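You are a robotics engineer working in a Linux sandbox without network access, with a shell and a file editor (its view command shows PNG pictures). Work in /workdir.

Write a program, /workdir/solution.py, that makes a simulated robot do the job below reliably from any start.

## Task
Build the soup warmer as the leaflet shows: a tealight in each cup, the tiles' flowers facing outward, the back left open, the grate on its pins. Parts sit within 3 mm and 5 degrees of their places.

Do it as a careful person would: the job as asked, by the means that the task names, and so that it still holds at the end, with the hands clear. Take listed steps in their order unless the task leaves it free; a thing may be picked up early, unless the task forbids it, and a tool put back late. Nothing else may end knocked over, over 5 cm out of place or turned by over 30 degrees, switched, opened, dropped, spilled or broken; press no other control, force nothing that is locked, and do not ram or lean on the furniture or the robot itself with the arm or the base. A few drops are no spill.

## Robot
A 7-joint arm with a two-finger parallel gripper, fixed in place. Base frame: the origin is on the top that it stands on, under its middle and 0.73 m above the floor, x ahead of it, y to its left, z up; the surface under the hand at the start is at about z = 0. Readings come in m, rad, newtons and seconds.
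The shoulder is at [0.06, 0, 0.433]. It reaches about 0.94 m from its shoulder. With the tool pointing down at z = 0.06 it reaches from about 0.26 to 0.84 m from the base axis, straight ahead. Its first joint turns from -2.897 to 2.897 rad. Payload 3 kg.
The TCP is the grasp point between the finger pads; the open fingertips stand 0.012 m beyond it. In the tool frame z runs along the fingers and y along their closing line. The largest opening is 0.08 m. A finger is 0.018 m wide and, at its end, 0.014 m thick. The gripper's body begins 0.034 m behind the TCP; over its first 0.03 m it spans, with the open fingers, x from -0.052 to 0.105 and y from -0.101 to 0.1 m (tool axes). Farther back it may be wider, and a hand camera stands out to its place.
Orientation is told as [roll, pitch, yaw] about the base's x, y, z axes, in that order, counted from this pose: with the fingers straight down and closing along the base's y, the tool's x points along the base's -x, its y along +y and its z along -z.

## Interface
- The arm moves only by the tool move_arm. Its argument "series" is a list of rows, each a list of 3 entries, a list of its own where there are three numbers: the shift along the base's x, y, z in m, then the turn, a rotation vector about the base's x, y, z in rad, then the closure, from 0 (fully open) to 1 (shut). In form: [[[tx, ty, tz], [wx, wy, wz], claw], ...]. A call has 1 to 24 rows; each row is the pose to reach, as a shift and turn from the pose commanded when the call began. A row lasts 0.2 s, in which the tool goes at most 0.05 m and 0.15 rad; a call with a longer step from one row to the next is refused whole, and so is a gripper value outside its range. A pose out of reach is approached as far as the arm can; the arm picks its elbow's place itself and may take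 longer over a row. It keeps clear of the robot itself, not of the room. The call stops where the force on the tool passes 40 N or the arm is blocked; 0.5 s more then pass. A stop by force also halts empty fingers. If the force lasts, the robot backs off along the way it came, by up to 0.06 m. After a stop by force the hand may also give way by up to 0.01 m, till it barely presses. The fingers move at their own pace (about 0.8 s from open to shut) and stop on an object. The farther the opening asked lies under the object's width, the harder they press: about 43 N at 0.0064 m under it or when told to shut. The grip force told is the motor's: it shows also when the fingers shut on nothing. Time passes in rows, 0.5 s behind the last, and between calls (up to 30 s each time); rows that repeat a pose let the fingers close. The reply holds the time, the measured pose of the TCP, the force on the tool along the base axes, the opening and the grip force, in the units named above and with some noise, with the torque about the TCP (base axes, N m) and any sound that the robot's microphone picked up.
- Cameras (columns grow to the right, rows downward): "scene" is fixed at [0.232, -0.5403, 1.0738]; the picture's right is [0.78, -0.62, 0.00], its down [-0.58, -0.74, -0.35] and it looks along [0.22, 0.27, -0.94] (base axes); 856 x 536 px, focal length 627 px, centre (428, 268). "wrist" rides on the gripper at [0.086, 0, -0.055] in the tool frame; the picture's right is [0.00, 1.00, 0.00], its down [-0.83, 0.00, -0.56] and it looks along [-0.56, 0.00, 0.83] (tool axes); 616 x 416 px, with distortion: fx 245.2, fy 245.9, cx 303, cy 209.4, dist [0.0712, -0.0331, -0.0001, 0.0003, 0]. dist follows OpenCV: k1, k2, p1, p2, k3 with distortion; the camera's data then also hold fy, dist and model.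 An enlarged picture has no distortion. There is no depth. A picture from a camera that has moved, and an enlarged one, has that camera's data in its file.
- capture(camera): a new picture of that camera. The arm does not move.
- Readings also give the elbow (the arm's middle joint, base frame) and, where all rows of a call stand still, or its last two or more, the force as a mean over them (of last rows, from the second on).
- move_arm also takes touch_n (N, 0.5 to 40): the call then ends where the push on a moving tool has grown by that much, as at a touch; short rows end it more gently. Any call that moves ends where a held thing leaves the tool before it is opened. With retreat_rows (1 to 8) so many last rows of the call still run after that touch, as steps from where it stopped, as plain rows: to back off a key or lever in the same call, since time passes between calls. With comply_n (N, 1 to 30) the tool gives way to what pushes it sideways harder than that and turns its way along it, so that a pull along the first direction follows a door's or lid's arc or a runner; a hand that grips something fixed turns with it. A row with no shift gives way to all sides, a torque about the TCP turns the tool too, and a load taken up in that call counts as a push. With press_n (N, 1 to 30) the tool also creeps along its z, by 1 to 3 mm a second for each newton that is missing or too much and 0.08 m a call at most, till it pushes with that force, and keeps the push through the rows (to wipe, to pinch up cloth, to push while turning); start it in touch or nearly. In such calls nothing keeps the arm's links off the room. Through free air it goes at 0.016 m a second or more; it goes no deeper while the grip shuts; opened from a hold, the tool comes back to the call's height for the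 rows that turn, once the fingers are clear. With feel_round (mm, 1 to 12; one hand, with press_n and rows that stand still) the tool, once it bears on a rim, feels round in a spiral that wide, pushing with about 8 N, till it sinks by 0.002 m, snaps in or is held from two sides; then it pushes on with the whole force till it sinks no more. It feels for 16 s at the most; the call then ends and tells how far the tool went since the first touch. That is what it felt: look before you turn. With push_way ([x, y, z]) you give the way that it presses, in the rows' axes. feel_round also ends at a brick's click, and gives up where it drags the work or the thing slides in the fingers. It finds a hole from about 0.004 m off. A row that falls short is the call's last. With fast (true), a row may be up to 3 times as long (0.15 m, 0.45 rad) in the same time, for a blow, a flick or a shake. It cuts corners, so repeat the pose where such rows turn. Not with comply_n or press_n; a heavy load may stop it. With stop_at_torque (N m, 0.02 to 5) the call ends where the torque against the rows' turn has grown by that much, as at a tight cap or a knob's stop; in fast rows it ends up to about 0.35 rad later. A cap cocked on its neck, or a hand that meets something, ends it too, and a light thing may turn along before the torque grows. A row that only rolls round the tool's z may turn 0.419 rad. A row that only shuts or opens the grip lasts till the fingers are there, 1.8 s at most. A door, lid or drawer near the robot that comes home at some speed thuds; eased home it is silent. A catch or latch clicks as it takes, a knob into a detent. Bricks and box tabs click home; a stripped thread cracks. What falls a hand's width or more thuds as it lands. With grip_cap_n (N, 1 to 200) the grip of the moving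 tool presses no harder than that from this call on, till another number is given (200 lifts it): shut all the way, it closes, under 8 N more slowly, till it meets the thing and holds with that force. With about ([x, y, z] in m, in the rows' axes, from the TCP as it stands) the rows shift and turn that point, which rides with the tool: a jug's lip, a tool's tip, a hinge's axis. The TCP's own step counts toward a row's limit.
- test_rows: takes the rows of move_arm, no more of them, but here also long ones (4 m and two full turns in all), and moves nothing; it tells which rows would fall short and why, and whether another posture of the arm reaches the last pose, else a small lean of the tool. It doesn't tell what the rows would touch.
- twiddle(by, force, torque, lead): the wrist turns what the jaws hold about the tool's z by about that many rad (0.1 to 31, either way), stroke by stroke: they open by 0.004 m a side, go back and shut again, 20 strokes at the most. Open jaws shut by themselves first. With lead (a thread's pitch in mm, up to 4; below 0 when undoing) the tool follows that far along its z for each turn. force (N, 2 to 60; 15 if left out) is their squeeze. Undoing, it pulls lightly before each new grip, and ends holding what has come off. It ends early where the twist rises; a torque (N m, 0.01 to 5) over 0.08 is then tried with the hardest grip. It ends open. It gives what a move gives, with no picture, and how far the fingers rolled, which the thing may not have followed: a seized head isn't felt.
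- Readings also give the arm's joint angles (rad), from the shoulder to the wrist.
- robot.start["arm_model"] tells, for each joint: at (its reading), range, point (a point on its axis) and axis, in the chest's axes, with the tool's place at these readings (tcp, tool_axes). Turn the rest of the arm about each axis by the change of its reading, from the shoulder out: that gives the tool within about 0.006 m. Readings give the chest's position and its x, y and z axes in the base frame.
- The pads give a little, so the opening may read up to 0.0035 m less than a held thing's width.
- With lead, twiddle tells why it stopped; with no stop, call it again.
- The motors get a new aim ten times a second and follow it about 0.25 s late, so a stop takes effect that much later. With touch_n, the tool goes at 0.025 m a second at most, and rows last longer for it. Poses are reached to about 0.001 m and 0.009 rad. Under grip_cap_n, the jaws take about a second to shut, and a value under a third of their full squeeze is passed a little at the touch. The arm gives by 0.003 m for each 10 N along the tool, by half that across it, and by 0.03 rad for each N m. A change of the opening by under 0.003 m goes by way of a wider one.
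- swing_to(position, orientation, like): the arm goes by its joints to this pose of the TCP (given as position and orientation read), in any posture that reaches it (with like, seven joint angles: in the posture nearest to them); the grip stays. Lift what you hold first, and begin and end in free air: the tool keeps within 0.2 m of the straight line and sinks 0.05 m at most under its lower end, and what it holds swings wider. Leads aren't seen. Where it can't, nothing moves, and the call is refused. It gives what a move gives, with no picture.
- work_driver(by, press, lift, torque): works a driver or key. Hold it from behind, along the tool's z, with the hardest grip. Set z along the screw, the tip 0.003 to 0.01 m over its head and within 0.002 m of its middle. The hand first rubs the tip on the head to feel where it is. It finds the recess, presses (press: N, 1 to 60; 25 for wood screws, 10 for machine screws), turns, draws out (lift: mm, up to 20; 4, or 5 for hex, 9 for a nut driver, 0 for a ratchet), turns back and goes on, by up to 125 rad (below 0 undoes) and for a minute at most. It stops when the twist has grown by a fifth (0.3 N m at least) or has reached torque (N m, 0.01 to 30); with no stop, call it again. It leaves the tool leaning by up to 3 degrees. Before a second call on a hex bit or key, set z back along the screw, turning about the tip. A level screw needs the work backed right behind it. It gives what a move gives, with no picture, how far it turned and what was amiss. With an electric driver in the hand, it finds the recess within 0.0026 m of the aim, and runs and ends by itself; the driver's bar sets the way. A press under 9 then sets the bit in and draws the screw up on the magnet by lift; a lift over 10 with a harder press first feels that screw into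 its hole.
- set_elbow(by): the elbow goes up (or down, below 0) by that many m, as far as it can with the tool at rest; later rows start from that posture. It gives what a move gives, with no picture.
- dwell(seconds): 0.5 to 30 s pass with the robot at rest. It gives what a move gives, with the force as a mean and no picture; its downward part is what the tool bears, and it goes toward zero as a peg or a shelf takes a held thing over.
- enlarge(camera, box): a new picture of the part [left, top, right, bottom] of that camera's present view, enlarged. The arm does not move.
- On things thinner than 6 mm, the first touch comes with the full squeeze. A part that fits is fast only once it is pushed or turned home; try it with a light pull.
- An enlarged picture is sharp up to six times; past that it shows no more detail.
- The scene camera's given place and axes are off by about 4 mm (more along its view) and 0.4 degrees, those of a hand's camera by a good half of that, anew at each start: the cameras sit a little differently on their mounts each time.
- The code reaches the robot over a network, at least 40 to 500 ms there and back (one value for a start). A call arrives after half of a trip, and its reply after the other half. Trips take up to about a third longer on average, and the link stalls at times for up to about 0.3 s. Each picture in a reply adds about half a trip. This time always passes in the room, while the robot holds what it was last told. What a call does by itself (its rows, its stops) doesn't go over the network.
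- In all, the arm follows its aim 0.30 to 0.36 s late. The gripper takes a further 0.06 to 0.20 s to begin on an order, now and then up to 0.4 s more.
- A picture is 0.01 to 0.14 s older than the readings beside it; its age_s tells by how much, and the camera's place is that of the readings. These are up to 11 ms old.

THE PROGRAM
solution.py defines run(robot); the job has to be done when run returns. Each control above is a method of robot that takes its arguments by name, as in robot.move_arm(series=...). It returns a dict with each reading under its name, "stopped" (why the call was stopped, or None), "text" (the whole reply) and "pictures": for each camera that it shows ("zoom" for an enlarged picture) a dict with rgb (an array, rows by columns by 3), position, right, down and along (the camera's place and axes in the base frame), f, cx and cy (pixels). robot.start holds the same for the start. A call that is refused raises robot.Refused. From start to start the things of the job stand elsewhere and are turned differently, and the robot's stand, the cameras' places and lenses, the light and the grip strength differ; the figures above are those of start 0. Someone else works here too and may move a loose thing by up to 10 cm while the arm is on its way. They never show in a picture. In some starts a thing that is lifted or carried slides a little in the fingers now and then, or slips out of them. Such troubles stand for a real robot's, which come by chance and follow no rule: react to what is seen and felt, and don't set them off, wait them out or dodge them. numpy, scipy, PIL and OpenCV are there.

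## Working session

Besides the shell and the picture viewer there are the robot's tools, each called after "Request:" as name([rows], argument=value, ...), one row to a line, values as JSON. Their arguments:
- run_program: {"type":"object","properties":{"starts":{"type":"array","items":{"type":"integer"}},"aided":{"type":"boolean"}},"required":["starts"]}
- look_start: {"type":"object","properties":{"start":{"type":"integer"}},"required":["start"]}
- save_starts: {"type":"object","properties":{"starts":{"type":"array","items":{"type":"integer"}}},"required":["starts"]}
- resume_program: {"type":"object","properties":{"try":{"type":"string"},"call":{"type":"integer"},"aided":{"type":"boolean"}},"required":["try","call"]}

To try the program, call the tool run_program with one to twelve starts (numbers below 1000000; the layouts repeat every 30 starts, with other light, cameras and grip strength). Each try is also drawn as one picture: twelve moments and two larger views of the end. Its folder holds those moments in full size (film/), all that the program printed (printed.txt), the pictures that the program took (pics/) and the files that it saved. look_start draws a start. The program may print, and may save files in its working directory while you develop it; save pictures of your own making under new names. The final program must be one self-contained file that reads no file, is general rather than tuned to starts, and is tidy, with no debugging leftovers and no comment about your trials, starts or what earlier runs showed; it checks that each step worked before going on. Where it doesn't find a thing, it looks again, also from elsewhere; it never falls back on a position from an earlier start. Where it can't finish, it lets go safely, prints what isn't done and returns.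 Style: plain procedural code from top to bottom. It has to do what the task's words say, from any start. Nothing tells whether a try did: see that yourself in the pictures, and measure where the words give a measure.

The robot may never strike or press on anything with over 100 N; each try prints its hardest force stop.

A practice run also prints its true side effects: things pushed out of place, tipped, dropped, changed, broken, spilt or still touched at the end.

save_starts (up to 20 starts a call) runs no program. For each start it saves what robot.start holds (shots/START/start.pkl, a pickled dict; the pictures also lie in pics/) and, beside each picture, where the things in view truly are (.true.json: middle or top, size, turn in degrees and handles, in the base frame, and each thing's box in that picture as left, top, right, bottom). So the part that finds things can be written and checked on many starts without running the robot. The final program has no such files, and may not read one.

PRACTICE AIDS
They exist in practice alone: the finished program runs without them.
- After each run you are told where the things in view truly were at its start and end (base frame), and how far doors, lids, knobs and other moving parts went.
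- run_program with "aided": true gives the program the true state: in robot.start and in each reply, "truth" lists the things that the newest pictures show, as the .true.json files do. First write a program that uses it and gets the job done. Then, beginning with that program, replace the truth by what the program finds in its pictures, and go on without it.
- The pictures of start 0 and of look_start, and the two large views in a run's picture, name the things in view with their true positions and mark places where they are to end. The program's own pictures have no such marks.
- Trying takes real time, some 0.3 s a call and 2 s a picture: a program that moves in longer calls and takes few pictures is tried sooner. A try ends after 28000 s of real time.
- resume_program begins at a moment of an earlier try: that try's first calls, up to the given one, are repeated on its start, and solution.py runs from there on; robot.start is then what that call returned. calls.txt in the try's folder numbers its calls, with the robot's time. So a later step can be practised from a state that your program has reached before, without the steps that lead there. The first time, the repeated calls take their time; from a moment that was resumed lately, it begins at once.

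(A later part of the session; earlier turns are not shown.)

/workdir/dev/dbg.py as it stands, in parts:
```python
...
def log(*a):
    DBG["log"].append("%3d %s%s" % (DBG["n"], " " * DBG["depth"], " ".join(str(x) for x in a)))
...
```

```bash
cd /workdir && cat > dev/brief.sh <<'E'
#!/bin/bash
# brief log: drop routine lines
grep -v -E '^ *[0-9]+ +(fit#[0-9]+ [a-z]+ (0\.[7-9][0-9]|1\.00) |lower f6 left -?[01]\.|PICK_UP True|HOLD#[0-9]+ [a-z]+ True (0\.[89]|1\.00))' $1/log.txt | cut -c1-${2:-230}
E
chmod +x dev/brief.sh; dev/brief.sh runs/010_start10; echo; dev/brief.sh runs/010_start13
```

```text
  0  SURVEY
 28 mount [-1.81 -0.88 -2.36 | -0.3 -0.1 0.0]
 28 parts 13 baE(0.2 0.3 0.0 y0 t0) grE(0.9 -1.3 -1.0 y-0 t0) poE(-0.9 -1.2 1.0 y1 t0) poE(0.7 -0.8 0.8 y-0 t90) poE(0.0 -2.4 -0.8 y-1 t0) poE(0.2 -1.5 -0.8 y-0 t0) cuE(1.1 -2.5 0.0 y0 t0) cuE(0.6 -2.2 1.2 y0 t0) tiE(-0.1 -1.8 1.5
 29 CHOOSE cup cost 0.0 part (604.6 -300.2 18.2 y-0.0 t0.2) hand (604.6 -300.2 27.7 y-60.0 t0.2) -> (358.3 -192.2 36.0 y-61.9 t0.0)  t56 [-1.28  0.17  0.65  2.72 -0.23  0.42 -2.84]
 42  lower f12 left 1.5 off [ 0.68 -0.71] 0.2
 44 SEAT cup 1
 45 CHOOSE cup cost 0.3 part (516.1 -419.5 9.0 y-0.0 t0.2) hand (515.1 -420.6 20.2 y-135.0 t12.1) -> (321.1 -151.9 37.6 y-46.9 t12.0)  t115 [-0.48  0.38  0.03  2.77  0.52 -0.02  0.11]
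 57  lower f12 left 1.4 off [ 0.64 -0.24] 0.2
 59 SEAT cup 0
 60 CHOOSE tealight cost 0.0 part (547.4 -219.9 17.5 y0.0 t2.1) hand (547.8 -220.2 29.3 y0.0 t4.5) -> (359.1 -192.2 50.4 y-16.9 t6.0)  t142 [-0.37  0.31 -0.07  2.83  0.44  0.21 -0.06]
 72   MOVE {'touch_n': 12} z48.1 F [-1.2, 1.2, 8.8] T [0.04, -0.1, 0.02] gap 0.0363 
 72  lower f12 left 3.7 off [ 0.43 -0.21] 0.3
 74 SEAT tealight 1
 75 CHOOSE tealight cost 0.4 part (699.9 -281.0 16.4 y0.0 t0.0) hand (698.9 -282.0 29.1 y45.0 t12.0) -> (321.0 -151.9 51.1 y133.1 t12.0)  t171 [-0.38  0.33 -0.14  2.75  0.13  0.16 -0.35]
 87   MOVE {'touch_n': 12} z48.4 F [-1.2, 1.1, 9.7] T [-0.04, 0.02, 0.0] gap 0.0364 
 87  lower f12 left 3.2 off [ 0.03 -0.5 ] 0.3
 89 SEAT tealight 0
 90 CHOOSE post cost 0.0 part (600.1 -430.2 38.0 y80.0 t0.3) hand (600.0 -430.1 59.0 y-100.0 t0.3) -> (431.0 -174.9 68.5 y-46.9 t0.0)  t199 [-1.26  0.34  0.53  2.82 -0.58  0.27 -2.49]
103  lower f12 left 1.9 off [ 0.77 -0.46] 0.3
105 SEAT post 2
106 CHOOSE post cost 0.2 part (781.0 -113.4 36.2 y72.1 t0.2) hand (781.0 -113.3 57.2 y72.1 t0.2) -> (336.0 -263.8 68.5 y43.1 t0.0)  t249 [-0.25  0.33 -0.13  2.65  0.31  0.17  0.14]
118   MOVE {'touch_n': 12} z67.1 F [-0.6, 1.5, 6.1] T [-0.02, 0.06, -0.01] gap 0.0194 
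118  lower f12 left 2.0 off [0.03 0.29] 0.3
120 SEAT post 1
121 CHOOSE post cost 1.2 part (310.2 19.5 44.2 y55.9 t0.1) hand (312.4 18.1 64.6 y-34.1 t26.1) -> (344.2 -81.7 67.9 y-47.0 t26.0)  t294 [-0.83  0.28  0.03  2.74 -0.14  0.11 -1.41]
132  HOLD#69 post True 0.78 [-0.04  0.04  0.02] [-0.15 -0.03 -0.01] E(1.2 0.4 -0.7 y0 t0)
133  lower f12 left 1.2 off [0.43 0.01] 0.4
135 SEAT post 3
136 CHOOSE post cost 7.7 part (266.7 -91.8 10.8 y-126.5 t90.0) hand (262.3 -89.2 34.9 y150.0 t17.0) -> (217.3 -89.2 34.9 y150.0 t17.0) SLIDE t337 [-0.06  0.23 -0.26  2.73  0.48  0.64  0.05]
142  MOVE {'touch_n': 3} z33.7 F [-0.6, 0.3, 1.0] T [0.01, 0.0, 0.01] gap 0.0 stopped in row 9: touch
142 lower f3 left 11.5 off [-0.18 -0.41] 0.2
143 MOVE {'press_n': 5, 'push_way': [0, 0, -1]} z33.9 F [2.1, 0.4, 7.0] T [0.05, -0.12, -0.01] gap 0.0 mean force: [2.05, 0.2, 5.44]
144 MOVE {} z103.5 F [-0.3, -0.5, 0.5] T [-0.02, 0.0, 0.02] gap 0.0 out of reach, approached as far as the arm can: row 3 (row 3: the arm would meet the robot's body; short by 0.008 m and 0.0 rad)
146  TEST row 1, 2, 3, 4, 5, 6, 7, 8, 9, 10, 11, 12, 13, 14, 15 (row 1: the arm would meet the robot's body; short by 0.007 m and 0.0 rad; another posture of the arm reac
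147  TEST row 1, 2, 3, 4, 5, 6, 7, 8, 9, 10, 11, 12, 13, 14 (row 1: the arm would meet the robot's body; short by 0.007 m and 0.0 rad; another posture of the arm reaches 
148  TEST row 1, 2, 3, 4, 5, 6, 7, 8, 9, 10, 11, 12, 13, 14, 15 (row 1: the arm would meet the robot's body; short by 0.007 m and 0.0 rad; another posture of the arm reac
149  TEST row 1, 2, 3, 4, 5, 6, 7, 8, 9, 10, 11, 12, 13, 14, 15 (row 1: the arm would meet the robot's body; short by 0.007 m and 0.0 rad; another posture of the arm reac
150  TEST row 1, 2, 3, 4, 5, 6, 7, 8, 9, 10, 11, 12, 13, 14 (row 1: the arm would meet the robot's body; short by 0.007 m and 0.0 rad; another posture of the arm reaches 
151  TEST row 1, 2, 3, 4, 5, 6, 7, 8, 9, 10, 11, 12, 13, 14, 15 (row 1: the arm would meet the robot's body; short by 0.007 m and 0.0 rad; another posture of the arm reac
151 CHOOSE post None t370 [-1.27  0.31  0.39  3.02 -1.07  0.25 -2.4 ]
151 SURVEY
152  MOVE {} z104.4 F [0.2, -0.2, -1.4] T [-0.02, -0.04, -0.02] gap 0.0 out of reach, approached as far as the arm can: row 1 (row 1: the arm would meet the robot's body; short by 0.017 m and 0.0 rad)
154  MOVE {} z104.4 F [0.2, 0.2, -1.0] T [-0.02, -0.01, -0.02] gap 0.0 out of reach, approached as far as the arm can: row 1 (row 1: the arm would meet the robot's body; short by 0.007 m and 0.0 rad)
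156  MOVE {} z104.4 F [0.4, -0.2, 0.5] T [0.0, -0.01, -0.01] gap 0.0 out of reach, approached as far as the arm can: row 1 (row 1: the arm would meet the robot's body; short by 0.007 m and 0.0 rad)
158  MOVE {} z104.4 F [-0.4, 0.2, -0.2] T [-0.01, -0.01, -0.03] gap 0.0 out of reach, approached as far as the arm can: row 1 (row 1: the arm would meet the robot's body; short by 0.007 m and 0.0 rad)
160  MOVE {} z104.4 F [-0.5, 0.7, -0.6] T [0.01, 0.0, 0.0] gap 0.0 out of reach, approached as far as the arm can: row 1 (row 1: the arm would meet the robot's body; short by 0.007 m and 0.0 rad)
162  MOVE {} z104.4 F [-0.2, 0.2, -1.0] T [-0.02, -0.02, -0.03] gap 0.0 out of reach, approached as far as the arm can: row 1 (row 1: the arm would meet the robot's body; short by 0.017 m and 0.0 rad)
164  MOVE {} z104.4 F [-0.4, -0.1, -0.7] T [-0.02, -0.02, 0.01] gap 0.0 out of reach, approached as far as the arm can: row 1 (row 1: the arm would meet the robot's body; short by 0.018 m and 0.0 rad)
166  TEST row 1, 2, 3, 4, 5, 6, 7, 8, 9, 10, 11, 12, 13, 14, 15 (row 1: the arm would meet the robot's body; short by 0.007 m and 0.0 rad; another posture of the arm reac
167  TEST row 1, 2, 3, 4, 5, 6, 7, 8, 9, 10, 11, 12, 13, 14 (row 1: the arm would meet the robot's body; short by 0.007 m and 0.0 rad; another posture of the arm reaches 
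168  TEST row 1, 2, 3, 4, 5, 6, 7, 8, 9, 10, 11, 12, 13, 14, 15 (row 1: the arm would meet the robot's body; short by 0.007 m and 0.0 rad; another posture of the arm reac
169  TEST row 1, 2, 3, 4, 5, 6, 7, 8, 9, 10, 11, 12, 13, 14, 15 (row 1: the arm would meet the robot's body; short by 0.007 m and 0.0 rad; another posture of the arm reac
170  TEST row 1, 2, 3, 4, 5, 6, 7, 8, 9, 10, 11, 12, 13, 14 (row 1: the arm would meet the robot's body; short by 0.007 m and 0.0 rad; another posture of the arm reaches 
171  TEST row 1, 2, 3, 4, 5, 6, 7, 8, 9, 10, 11, 12, 13, 14, 15 (row 1: the arm would meet the robot's body; short by 0.007 m and 0.0 rad; another posture of the arm reac
171 CHOOSE post None t395 [-1.27  0.3   0.39  3.02 -1.06  0.25 -2.41]
171 SURVEY
172  MOVE {} z104.4 F [0.0, 1.3, -0.4] T [0.0, 0.01, -0.02] gap 0.0 out of reach, approached as far as the arm can: row 1 (row 1: the arm would meet the robot's body; short by 0.007 m and 0.0 rad)
174  MOVE {} z104.4 F [0.5, -0.7, -0.8] T [0.02, -0.02, 0.01] gap 0.0 out of reach, approached as far as the arm can: row 1 (row 1: the arm would meet the robot's body; short by 0.007 m and 0.0 rad)
176  MOVE {} z104.4 F [0.0, -0.4, -0.4] T [0.02, -0.04, -0.03] gap 0.0 out of reach, approached as far as the arm can: row 1 (row 1: the arm would meet the robot's body; short by 0.007 m and 0.0 rad)
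178  MOVE {} z104.4 F [-0.2, -0.4, -0.6] T [-0.03, 0.02, 0.0] gap 0.0 out of reach, approached as far as the arm can: row 1 (row 1: the arm would meet the robot's body; short by 0.017 m and 0.0 rad)
180  MOVE {} z104.4 F [-1.0, -0.2, -0.1] T [0.01, -0.06, 0.0] gap 0.0 out of reach, approached as far as the arm can: row 1 (row 1: the arm would meet the robot's body; short by 0.008 m and 0.0 rad)
182  MOVE {} z104.4 F [-0.5, 0.6, -0.5] T [-0.02, 0.03, 0.02] gap 0.0 out of reach, approached as far as the arm can: row 1 (row 1: the arm would meet the robot's body; short by 0.007 m and 0.0 rad)
184  MOVE {} z104.4 F [1.2, -1.0, 1.0] T [0.02, -0.02, -0.01] gap 0.0 out of reach, approached as far as the arm can: row 1 (row 1: the arm would meet the robot's body; short by 0.008 m and 0.0 rad)
186  TEST row 1, 2, 3, 4, 5, 6, 7, 8, 9, 10, 11, 12, 13, 14, 15 (row 1: the arm would meet the robot's body; short by 0.007 m and 0.0 rad; another posture of the arm reac
187  TEST row 1, 2, 3, 4, 5, 6, 7, 8, 9, 10, 11, 12, 13, 14 (row 1: the arm would meet the robot's body; short by 0.007 m and 0.0 rad; another posture of the arm reaches 
188  TEST row 1, 2, 3, 4, 5, 6, 7, 8, 9, 10, 11, 12, 13, 14, 15 (row 1: the arm would meet the robot's body; short by 0.007 m and 0.0 rad; another posture of the arm reac
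189  TEST row 1, 2, 3, 4, 5, 6, 7, 8, 9, 10, 11, 12, 13, 14, 15 (row 1: the arm would meet the robot's body; short by 0.007 m and 0.0 rad; another posture of the arm reac
190  TEST row 1, 2, 3, 4, 5, 6, 7, 8, 9, 10, 11, 12, 13, 14 (row 1: the arm would meet the robot's body; short by 0.007 m and 0.0 rad; another posture of the arm reaches 
191  TEST row 1, 2, 3, 4, 5, 6, 7, 8, 9, 10, 11, 12, 13, 14, 15 (row 1: the arm would meet the robot's body; short by 0.007 m and 0.0 rad; another posture of the arm reac
191 CHOOSE post None t420 [-1.27  0.3   0.39  3.02 -1.06  0.25 -2.41]
191 SURVEY
192  MOVE {} z104.4 F [0.3, 0.2, -0.4] T [0.02, 0.0, -0.04] gap 0.0 out of reach, approached as far as the arm can: row 1 (row 1: the arm would meet the robot's body; short by 0.011 m and 0.0 rad)
194  MOVE {} z104.4 F [0.3, 0.2, 0.9] T [-0.01, 0.0, 0.02] gap 0.0 out of reach, approached as far as the arm can: row 1 (row 1: the arm would meet the robot's body; short by 0.007 m and 0.0 rad)
196  MOVE {} z104.4 F [-0.1, 0.4, 0.6] T [0.01, -0.02, -0.03] gap 0.0 out of reach, approached as far as the arm can: row 1 (row 1: the arm would meet the robot's body; short by 0.007 m and 0.0 rad)
198  MOVE {} z104.4 F [0.5, 0.0, 0.0] T [0.03, 0.0, 0.01] gap 0.0 out of reach, approached as far as the arm can: row 1 (row 1: the arm would meet the robot's body; short by 0.007 m and 0.0 rad)
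200  MOVE {} z104.4 F [-1.0, 0.5, -0.1] T [0.01, 0.03, 0.03] gap 0.0 out of reach, approached as far as the arm can: row 1 (row 1: the arm would meet the robot's body; short by 0.007 m and 0.0 rad)
202  MOVE {} z104.4 F [0.3, 0.0, 0.0] T [-0.03, 0.0, 0.01] gap 0.0 out of reach, approached as far as the arm can: row 1 (row 1: the arm would meet the robot's body; short by 0.011 m and 0.0 rad)
204  MOVE {} z104.4 F [0.7, 0.1, 0.0] T [0.01, 0.02, 0.04] gap 0.0 out of reach, approached as far as the arm can: row 1 (row 1: the arm would meet the robot's body; short by 0.011 m and 0.0 rad)
206  TEST row 1, 2, 3, 4, 5, 6, 7, 8, 9, 10, 11, 12, 13, 14, 15 (row 1: the arm would meet the robot's body; short by 0.007 m and 0.0 rad; another posture of the arm reac
207  TEST row 1, 2, 3, 4, 5, 6, 7, 8, 9, 10, 11, 12, 13, 14 (row 1: the arm would meet the robot's body; short by 0.007 m and 0.0 rad; another posture of the arm reaches 
208  TEST row 1, 2, 3, 4, 5, 6, 7, 8, 9, 10, 11, 12, 13, 14, 15 (row 1: the arm would meet the robot's body; short by 0.007 m and 0.0 rad; another posture of the arm reac
209  TEST row 1, 2, 3, 4, 5, 6, 7, 8, 9, 10, 11, 12, 13, 14, 15 (row 1: the arm would meet the robot's body; short by 0.007 m and 0.0 rad; another posture of the arm reac
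210  TEST row 1, 2, 3, 4, 5, 6, 7, 8, 9, 10, 11, 12, 13, 14 (row 1: the arm would meet the robot's body; short by 0.007 m and 0.0 rad; another posture of the arm reaches 
211  TEST row 1, 2, 3, 4, 5, 6, 7, 8, 9, 10, 11, 12, 13, 14, 15 (row 1: the arm would meet the robot's body; short by 0.007 m and 0.0 rad; another posture of the arm reac
211 CHOOSE post None t446 [-1.27  0.3   0.39  3.02 -1.06  0.25 -2.41]
212 MOVE {} z104.4 F [-0.5, -0.1, -0.5] T [-0.01, -0.02, 0.0] gap 0.0 out of reach, approached as far as the arm can: row 1 (row 1: the arm would meet the robot's body; short by 0.033 m and 0.0 rad)
212 END cpu 182 t 465

  0  SURVEY
 27 mount [-0.55 -1.07 -0.02 | 0.0 0.5 -0.4]
 27 parts 13 baE(-0.4 0.2 -0.0 y0 t0) grE(-1.5 1.1 -1.4 y1 t0) poE(-1.2 1.9 -1.0 y-3 t0) poE(-2.5 2.5 -0.4 y-11 t0) poE(-1.8 4.1 -0.0 y3 t0) poE(-1.2 0.4 -1.4 y2 t0) cuE(0.1 4.5 -1.4 y0 t0) cuE(-0.9 4.2 1.1 y0 t0) tiE(-2.3 4.4 -2.
 28 CHOOSE cup cost 0.2 part (747.1 109.5 7.6 y0.0 t0.4) hand (747.2 109.5 17.1 y30.0 t0.4) -> (490.9 176.2 36.0 y44.4 t0.0)  t59 [-0.06  0.4   0.34  2.29 -0.2   0.6  -2.85]
 41  lower f12 left 1.5 off [0.29 0.49] 0.3
 43 SEAT cup 0
 44 CHOOSE cup cost 0.5 part (707.1 185.2 18.1 y0.0 t6.2) hand (706.2 184.6 30.0 y14.9 t13.0) -> (490.2 117.6 38.2 y74.4 t19.0)  t116 [ 0.6   0.51 -0.15  2.44  0.34  0.21 -0.63]
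 56  lower f12 left 1.3 off [-0.37  1.18] 0.5
 58 SEAT cup 1
 59 CHOOSE tealight cost 0.2 part (669.0 298.4 13.9 y-0.0 t0.1) hand (669.0 298.4 24.9 y90.0 t0.1) -> (491.4 175.7 49.5 y89.5 t0.0)  t146 [-0.47  0.59  0.62  2.58  0.22 -0.05 -1.47]
 63    fit#33 tealight 0.47 [-0.01 -0.42 0.66 | 0.1 -0.0 -0.0] E(8.8 92.5 -0.8 y0 t0)
 63    fit#34 tealight 0.48 [-0.61 0.04 -0.62 | 0.0 -0.1 0.0] E(8.8 92.4 -0.6 y0 t0)
 63   LOSE tealight (670.8 295.9 14.5 y0.0 t0.2)
 63  SIGHT False gap 49.4
 63 PICK_UP False gap 49.4
 63 LOOK_AROUND [670.81 295.95]
 69 DISCOVER tealight [66, 69] [] doubts [[0.87, -0.09], [0.91, -0.09], [0.95, -0.09], [0.84, -0.09]]
 69 SURVEY
 85 CHOOSE tealight cost 0.2 part (659.7 205.5 15.6 y-0.0 t2.9) hand (660.6 204.6 27.4 y-30.0 t8.5) -> (491.5 119.4 50.3 y-30.5 t6.0)  t203 [ 2.79 -0.64 -1.56  1.95 -0.85  1.52 -0.61]
 98   MOVE {'touch_n': 12} z48.1 F [0.0, 0.1, 1.6] T [-0.04, 0.02, 0.0] gap 0.0369 stopped in row 9: touch
 98  lower f12 left 4.2 off [0.51 0.32] 0.5
100 SEAT tealight 1
101  TEST row 5, 6, 7 (row 5: joint 1, 2 at its end (1 is at the shoulder); short by 0.008 m and 0.017 rad; another posture of the arm reaches the last pose)
102  TEST row 6, 7, 8 (row 6: joint 1, 2 at its end (1 is at the shoulder); short by 0.038 m and 0.087 rad; another posture of the arm reaches the last pose)
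103  TEST row 5, 6, 7, 8, 9 (row 5: joint 1, 7 at its end (1 is at the shoulder); short by 0.052 m and 0.175 rad; another posture of the arm reaches the last pose)
104  TEST row 6, 7, 8 (row 6: joint 1, 2 at its end (1 is at the shoulder); short by 0.038 m and 0.087 rad; another posture of the arm reaches the last pose)
105  TEST row 5, 6, 7, 8, 9, 10 (row 5: joint 1, 7 at its end (1 is at the shoulder); short by 0.035 m and 0.14 rad; another posture of the arm reaches the last pose)
106  TEST row 10, 11, 12, 13 (row 10: joint 1, 2 at its end (1 is at the shoulder); short by 0.008 m and 0.052 rad; another posture of the arm reaches the last pose)
107  TEST row 5, 6, 7 (row 5: joint 1, 2 at its end (1 is at the shoulder); short by 0.008 m and 0.017 rad; another posture of the arm reaches the last pose)
108  TEST row 6, 7, 8 (row 6: joint 1, 2 at its end (1 is at the shoulder); short by 0.038 m and 0.087 rad; another posture of the arm reaches the last pose)
109  TEST row 5, 6, 7, 8, 9 (row 5: joint 1, 7 at its end (1 is at the shoulder); short by 0.052 m and 0.175 rad; another posture of the arm reaches the last pose)
110  TEST row 6, 7, 8 (row 6: joint 1, 2 at its end (1 is at the shoulder); short by 0.038 m and 0.087 rad; another posture of the arm reaches the last pose)
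111  TEST row 5, 6, 7, 8, 9, 10 (row 5: joint 1, 7 at its end (1 is at the shoulder); short by 0.035 m and 0.14 rad; another posture of the arm reaches the last pose)
112  TEST row 10, 11, 12, 13 (row 10: joint 1, 2 at its end (1 is at the shoulder); short by 0.008 m and 0.052 rad; another posture of the arm reaches the last pose)
112 CHOOSE tealight None t240 [ 2.19 -0.91 -2.13  2.38 -1.25  0.73  1.59]
112 SURVEY
127  TEST row 6, 7, 8 (row 6: joint 1, 2 at its end (1 is at the shoulder); short by 0.044 m and 0.105 rad; another posture of the arm reaches the last pose)
128  TEST row 7, 8 (row 7: joint 1, 2 at its end (1 is at the shoulder); short by 0.01 m and 0.052 rad; another posture of the arm reaches the last pose)
129  TEST row 5, 6, 7, 8, 9, 10 (row 5: joint 1, 7 at its end (1 is at the shoulder); short by 0.005 m and 0.017 rad; another posture of the arm reaches the last pose)
130  TEST row 7, 8 (row 7: joint 1, 2 at its end (1 is at the shoulder); short by 0.01 m and 0.052 rad; another posture of the arm reaches the last pose)
131  TEST row 5, 6, 7, 8, 9, 10 (row 5: joint 1, 7 at its end (1 is at the shoulder); short by 0.038 m and 0.122 rad; another posture of the arm reaches the last pose)
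132  TEST row 8, 9, 10, 11, 12, 13, 14 (row 8: joint 1 at its end (1 is at the shoulder); short by 0.018 m and 0.122 rad; another posture of the arm reaches the last pose
133  TEST row 6, 7, 8 (row 6: joint 1, 2 at its end (1 is at the shoulder); short by 0.044 m and 0.105 rad; another posture of the arm reaches the last pose)
134  TEST row 7, 8 (row 7: joint 1, 2 at its end (1 is at the shoulder); short by 0.01 m and 0.052 rad; another posture of the arm reaches the last pose)
135  TEST row 5, 6, 7, 8, 9, 10 (row 5: joint 1, 7 at its end (1 is at the shoulder); short by 0.005 m and 0.017 rad; another posture of the arm reaches the last pose)
136  TEST row 7, 8 (row 7: joint 1, 2 at its end (1 is at the shoulder); short by 0.01 m and 0.052 rad; another posture of the arm reaches the last pose)
137  TEST row 5, 6, 7, 8, 9, 10 (row 5: joint 1, 7 at its end (1 is at the shoulder); short by 0.038 m and 0.122 rad; another posture of the arm reaches the last pose)
138  TEST row 8, 9, 10, 11, 12, 13, 14 (row 8: joint 1 at its end (1 is at the shoulder); short by 0.018 m and 0.122 rad; another posture of the arm reaches the last pose
138 CHOOSE tealight None t287 [ 2.06 -0.94 -1.48  1.93 -0.65  1.45  1.49]
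138 SURVEY
154  TEST row 6, 7, 8 (row 6: joint 1, 2 at its end (1 is at the shoulder); short by 0.044 m and 0.035 rad; another posture of the arm reaches the last pose)
155  TEST row 6, 7, 8 (row 6: joint 1, 2 at its end (1 is at the shoulder); short by 0.047 m and 0.035 rad; another posture of the arm reaches the last pose)
156  TEST row 8, 9, 10, 11, 12 (row 8: joint 1, 7 at its end (1 is at the shoulder); short by 0.02 m and 0.157 rad; another posture of the arm reaches the last pose)
157  TEST row 6, 7, 8 (row 6: joint 1, 2 at its end (1 is at the shoulder); short by 0.047 m and 0.035 rad; another posture of the arm reaches the last pose)
158  TEST row 8, 9, 10, 11, 12, 13 (row 8: joint 1, 7 at its end (1 is at the shoulder); short by 0.027 m and 0.209 rad; another posture of the arm reaches the last pose)
159  TEST row 7, 8, 9, 10 (row 7: joint 1, 2 at its end (1 is at the shoulder); short by 0.022 m and 0.105 rad; another posture of the arm reaches the last pose)
160  TEST row 6, 7, 8 (row 6: joint 1, 2 at its end (1 is at the shoulder); short by 0.044 m and 0.035 rad; another posture of the arm reaches the last pose)
161  TEST row 6, 7, 8 (row 6: joint 1, 2 at its end (1 is at the shoulder); short by 0.047 m and 0.035 rad; another posture of the arm reaches the last pose)
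162  TEST row 8, 9, 10, 11, 12 (row 8: joint 1, 7 at its end (1 is at the shoulder); short by 0.02 m and 0.157 rad; another posture of the arm reaches the last pose)
163  TEST row 6, 7, 8 (row 6: joint 1, 2 at its end (1 is at the shoulder); short by 0.047 m and 0.035 rad; another posture of the arm reaches the last pose)
164  TEST row 8, 9, 10, 11, 12, 13 (row 8: joint 1, 7 at its end (1 is at the shoulder); short by 0.027 m and 0.209 rad; another posture of the arm reaches the last pose)
165  TEST row 7, 8, 9, 10 (row 7: joint 1, 2 at its end (1 is at the shoulder); short by 0.022 m and 0.105 rad; another posture of the arm reaches the last pose)
165 CHOOSE tealight None t338 [ 2.5  -1.09 -1.41  1.85 -0.94  1.74  0.67]
166 END cpu 87 t 359
```

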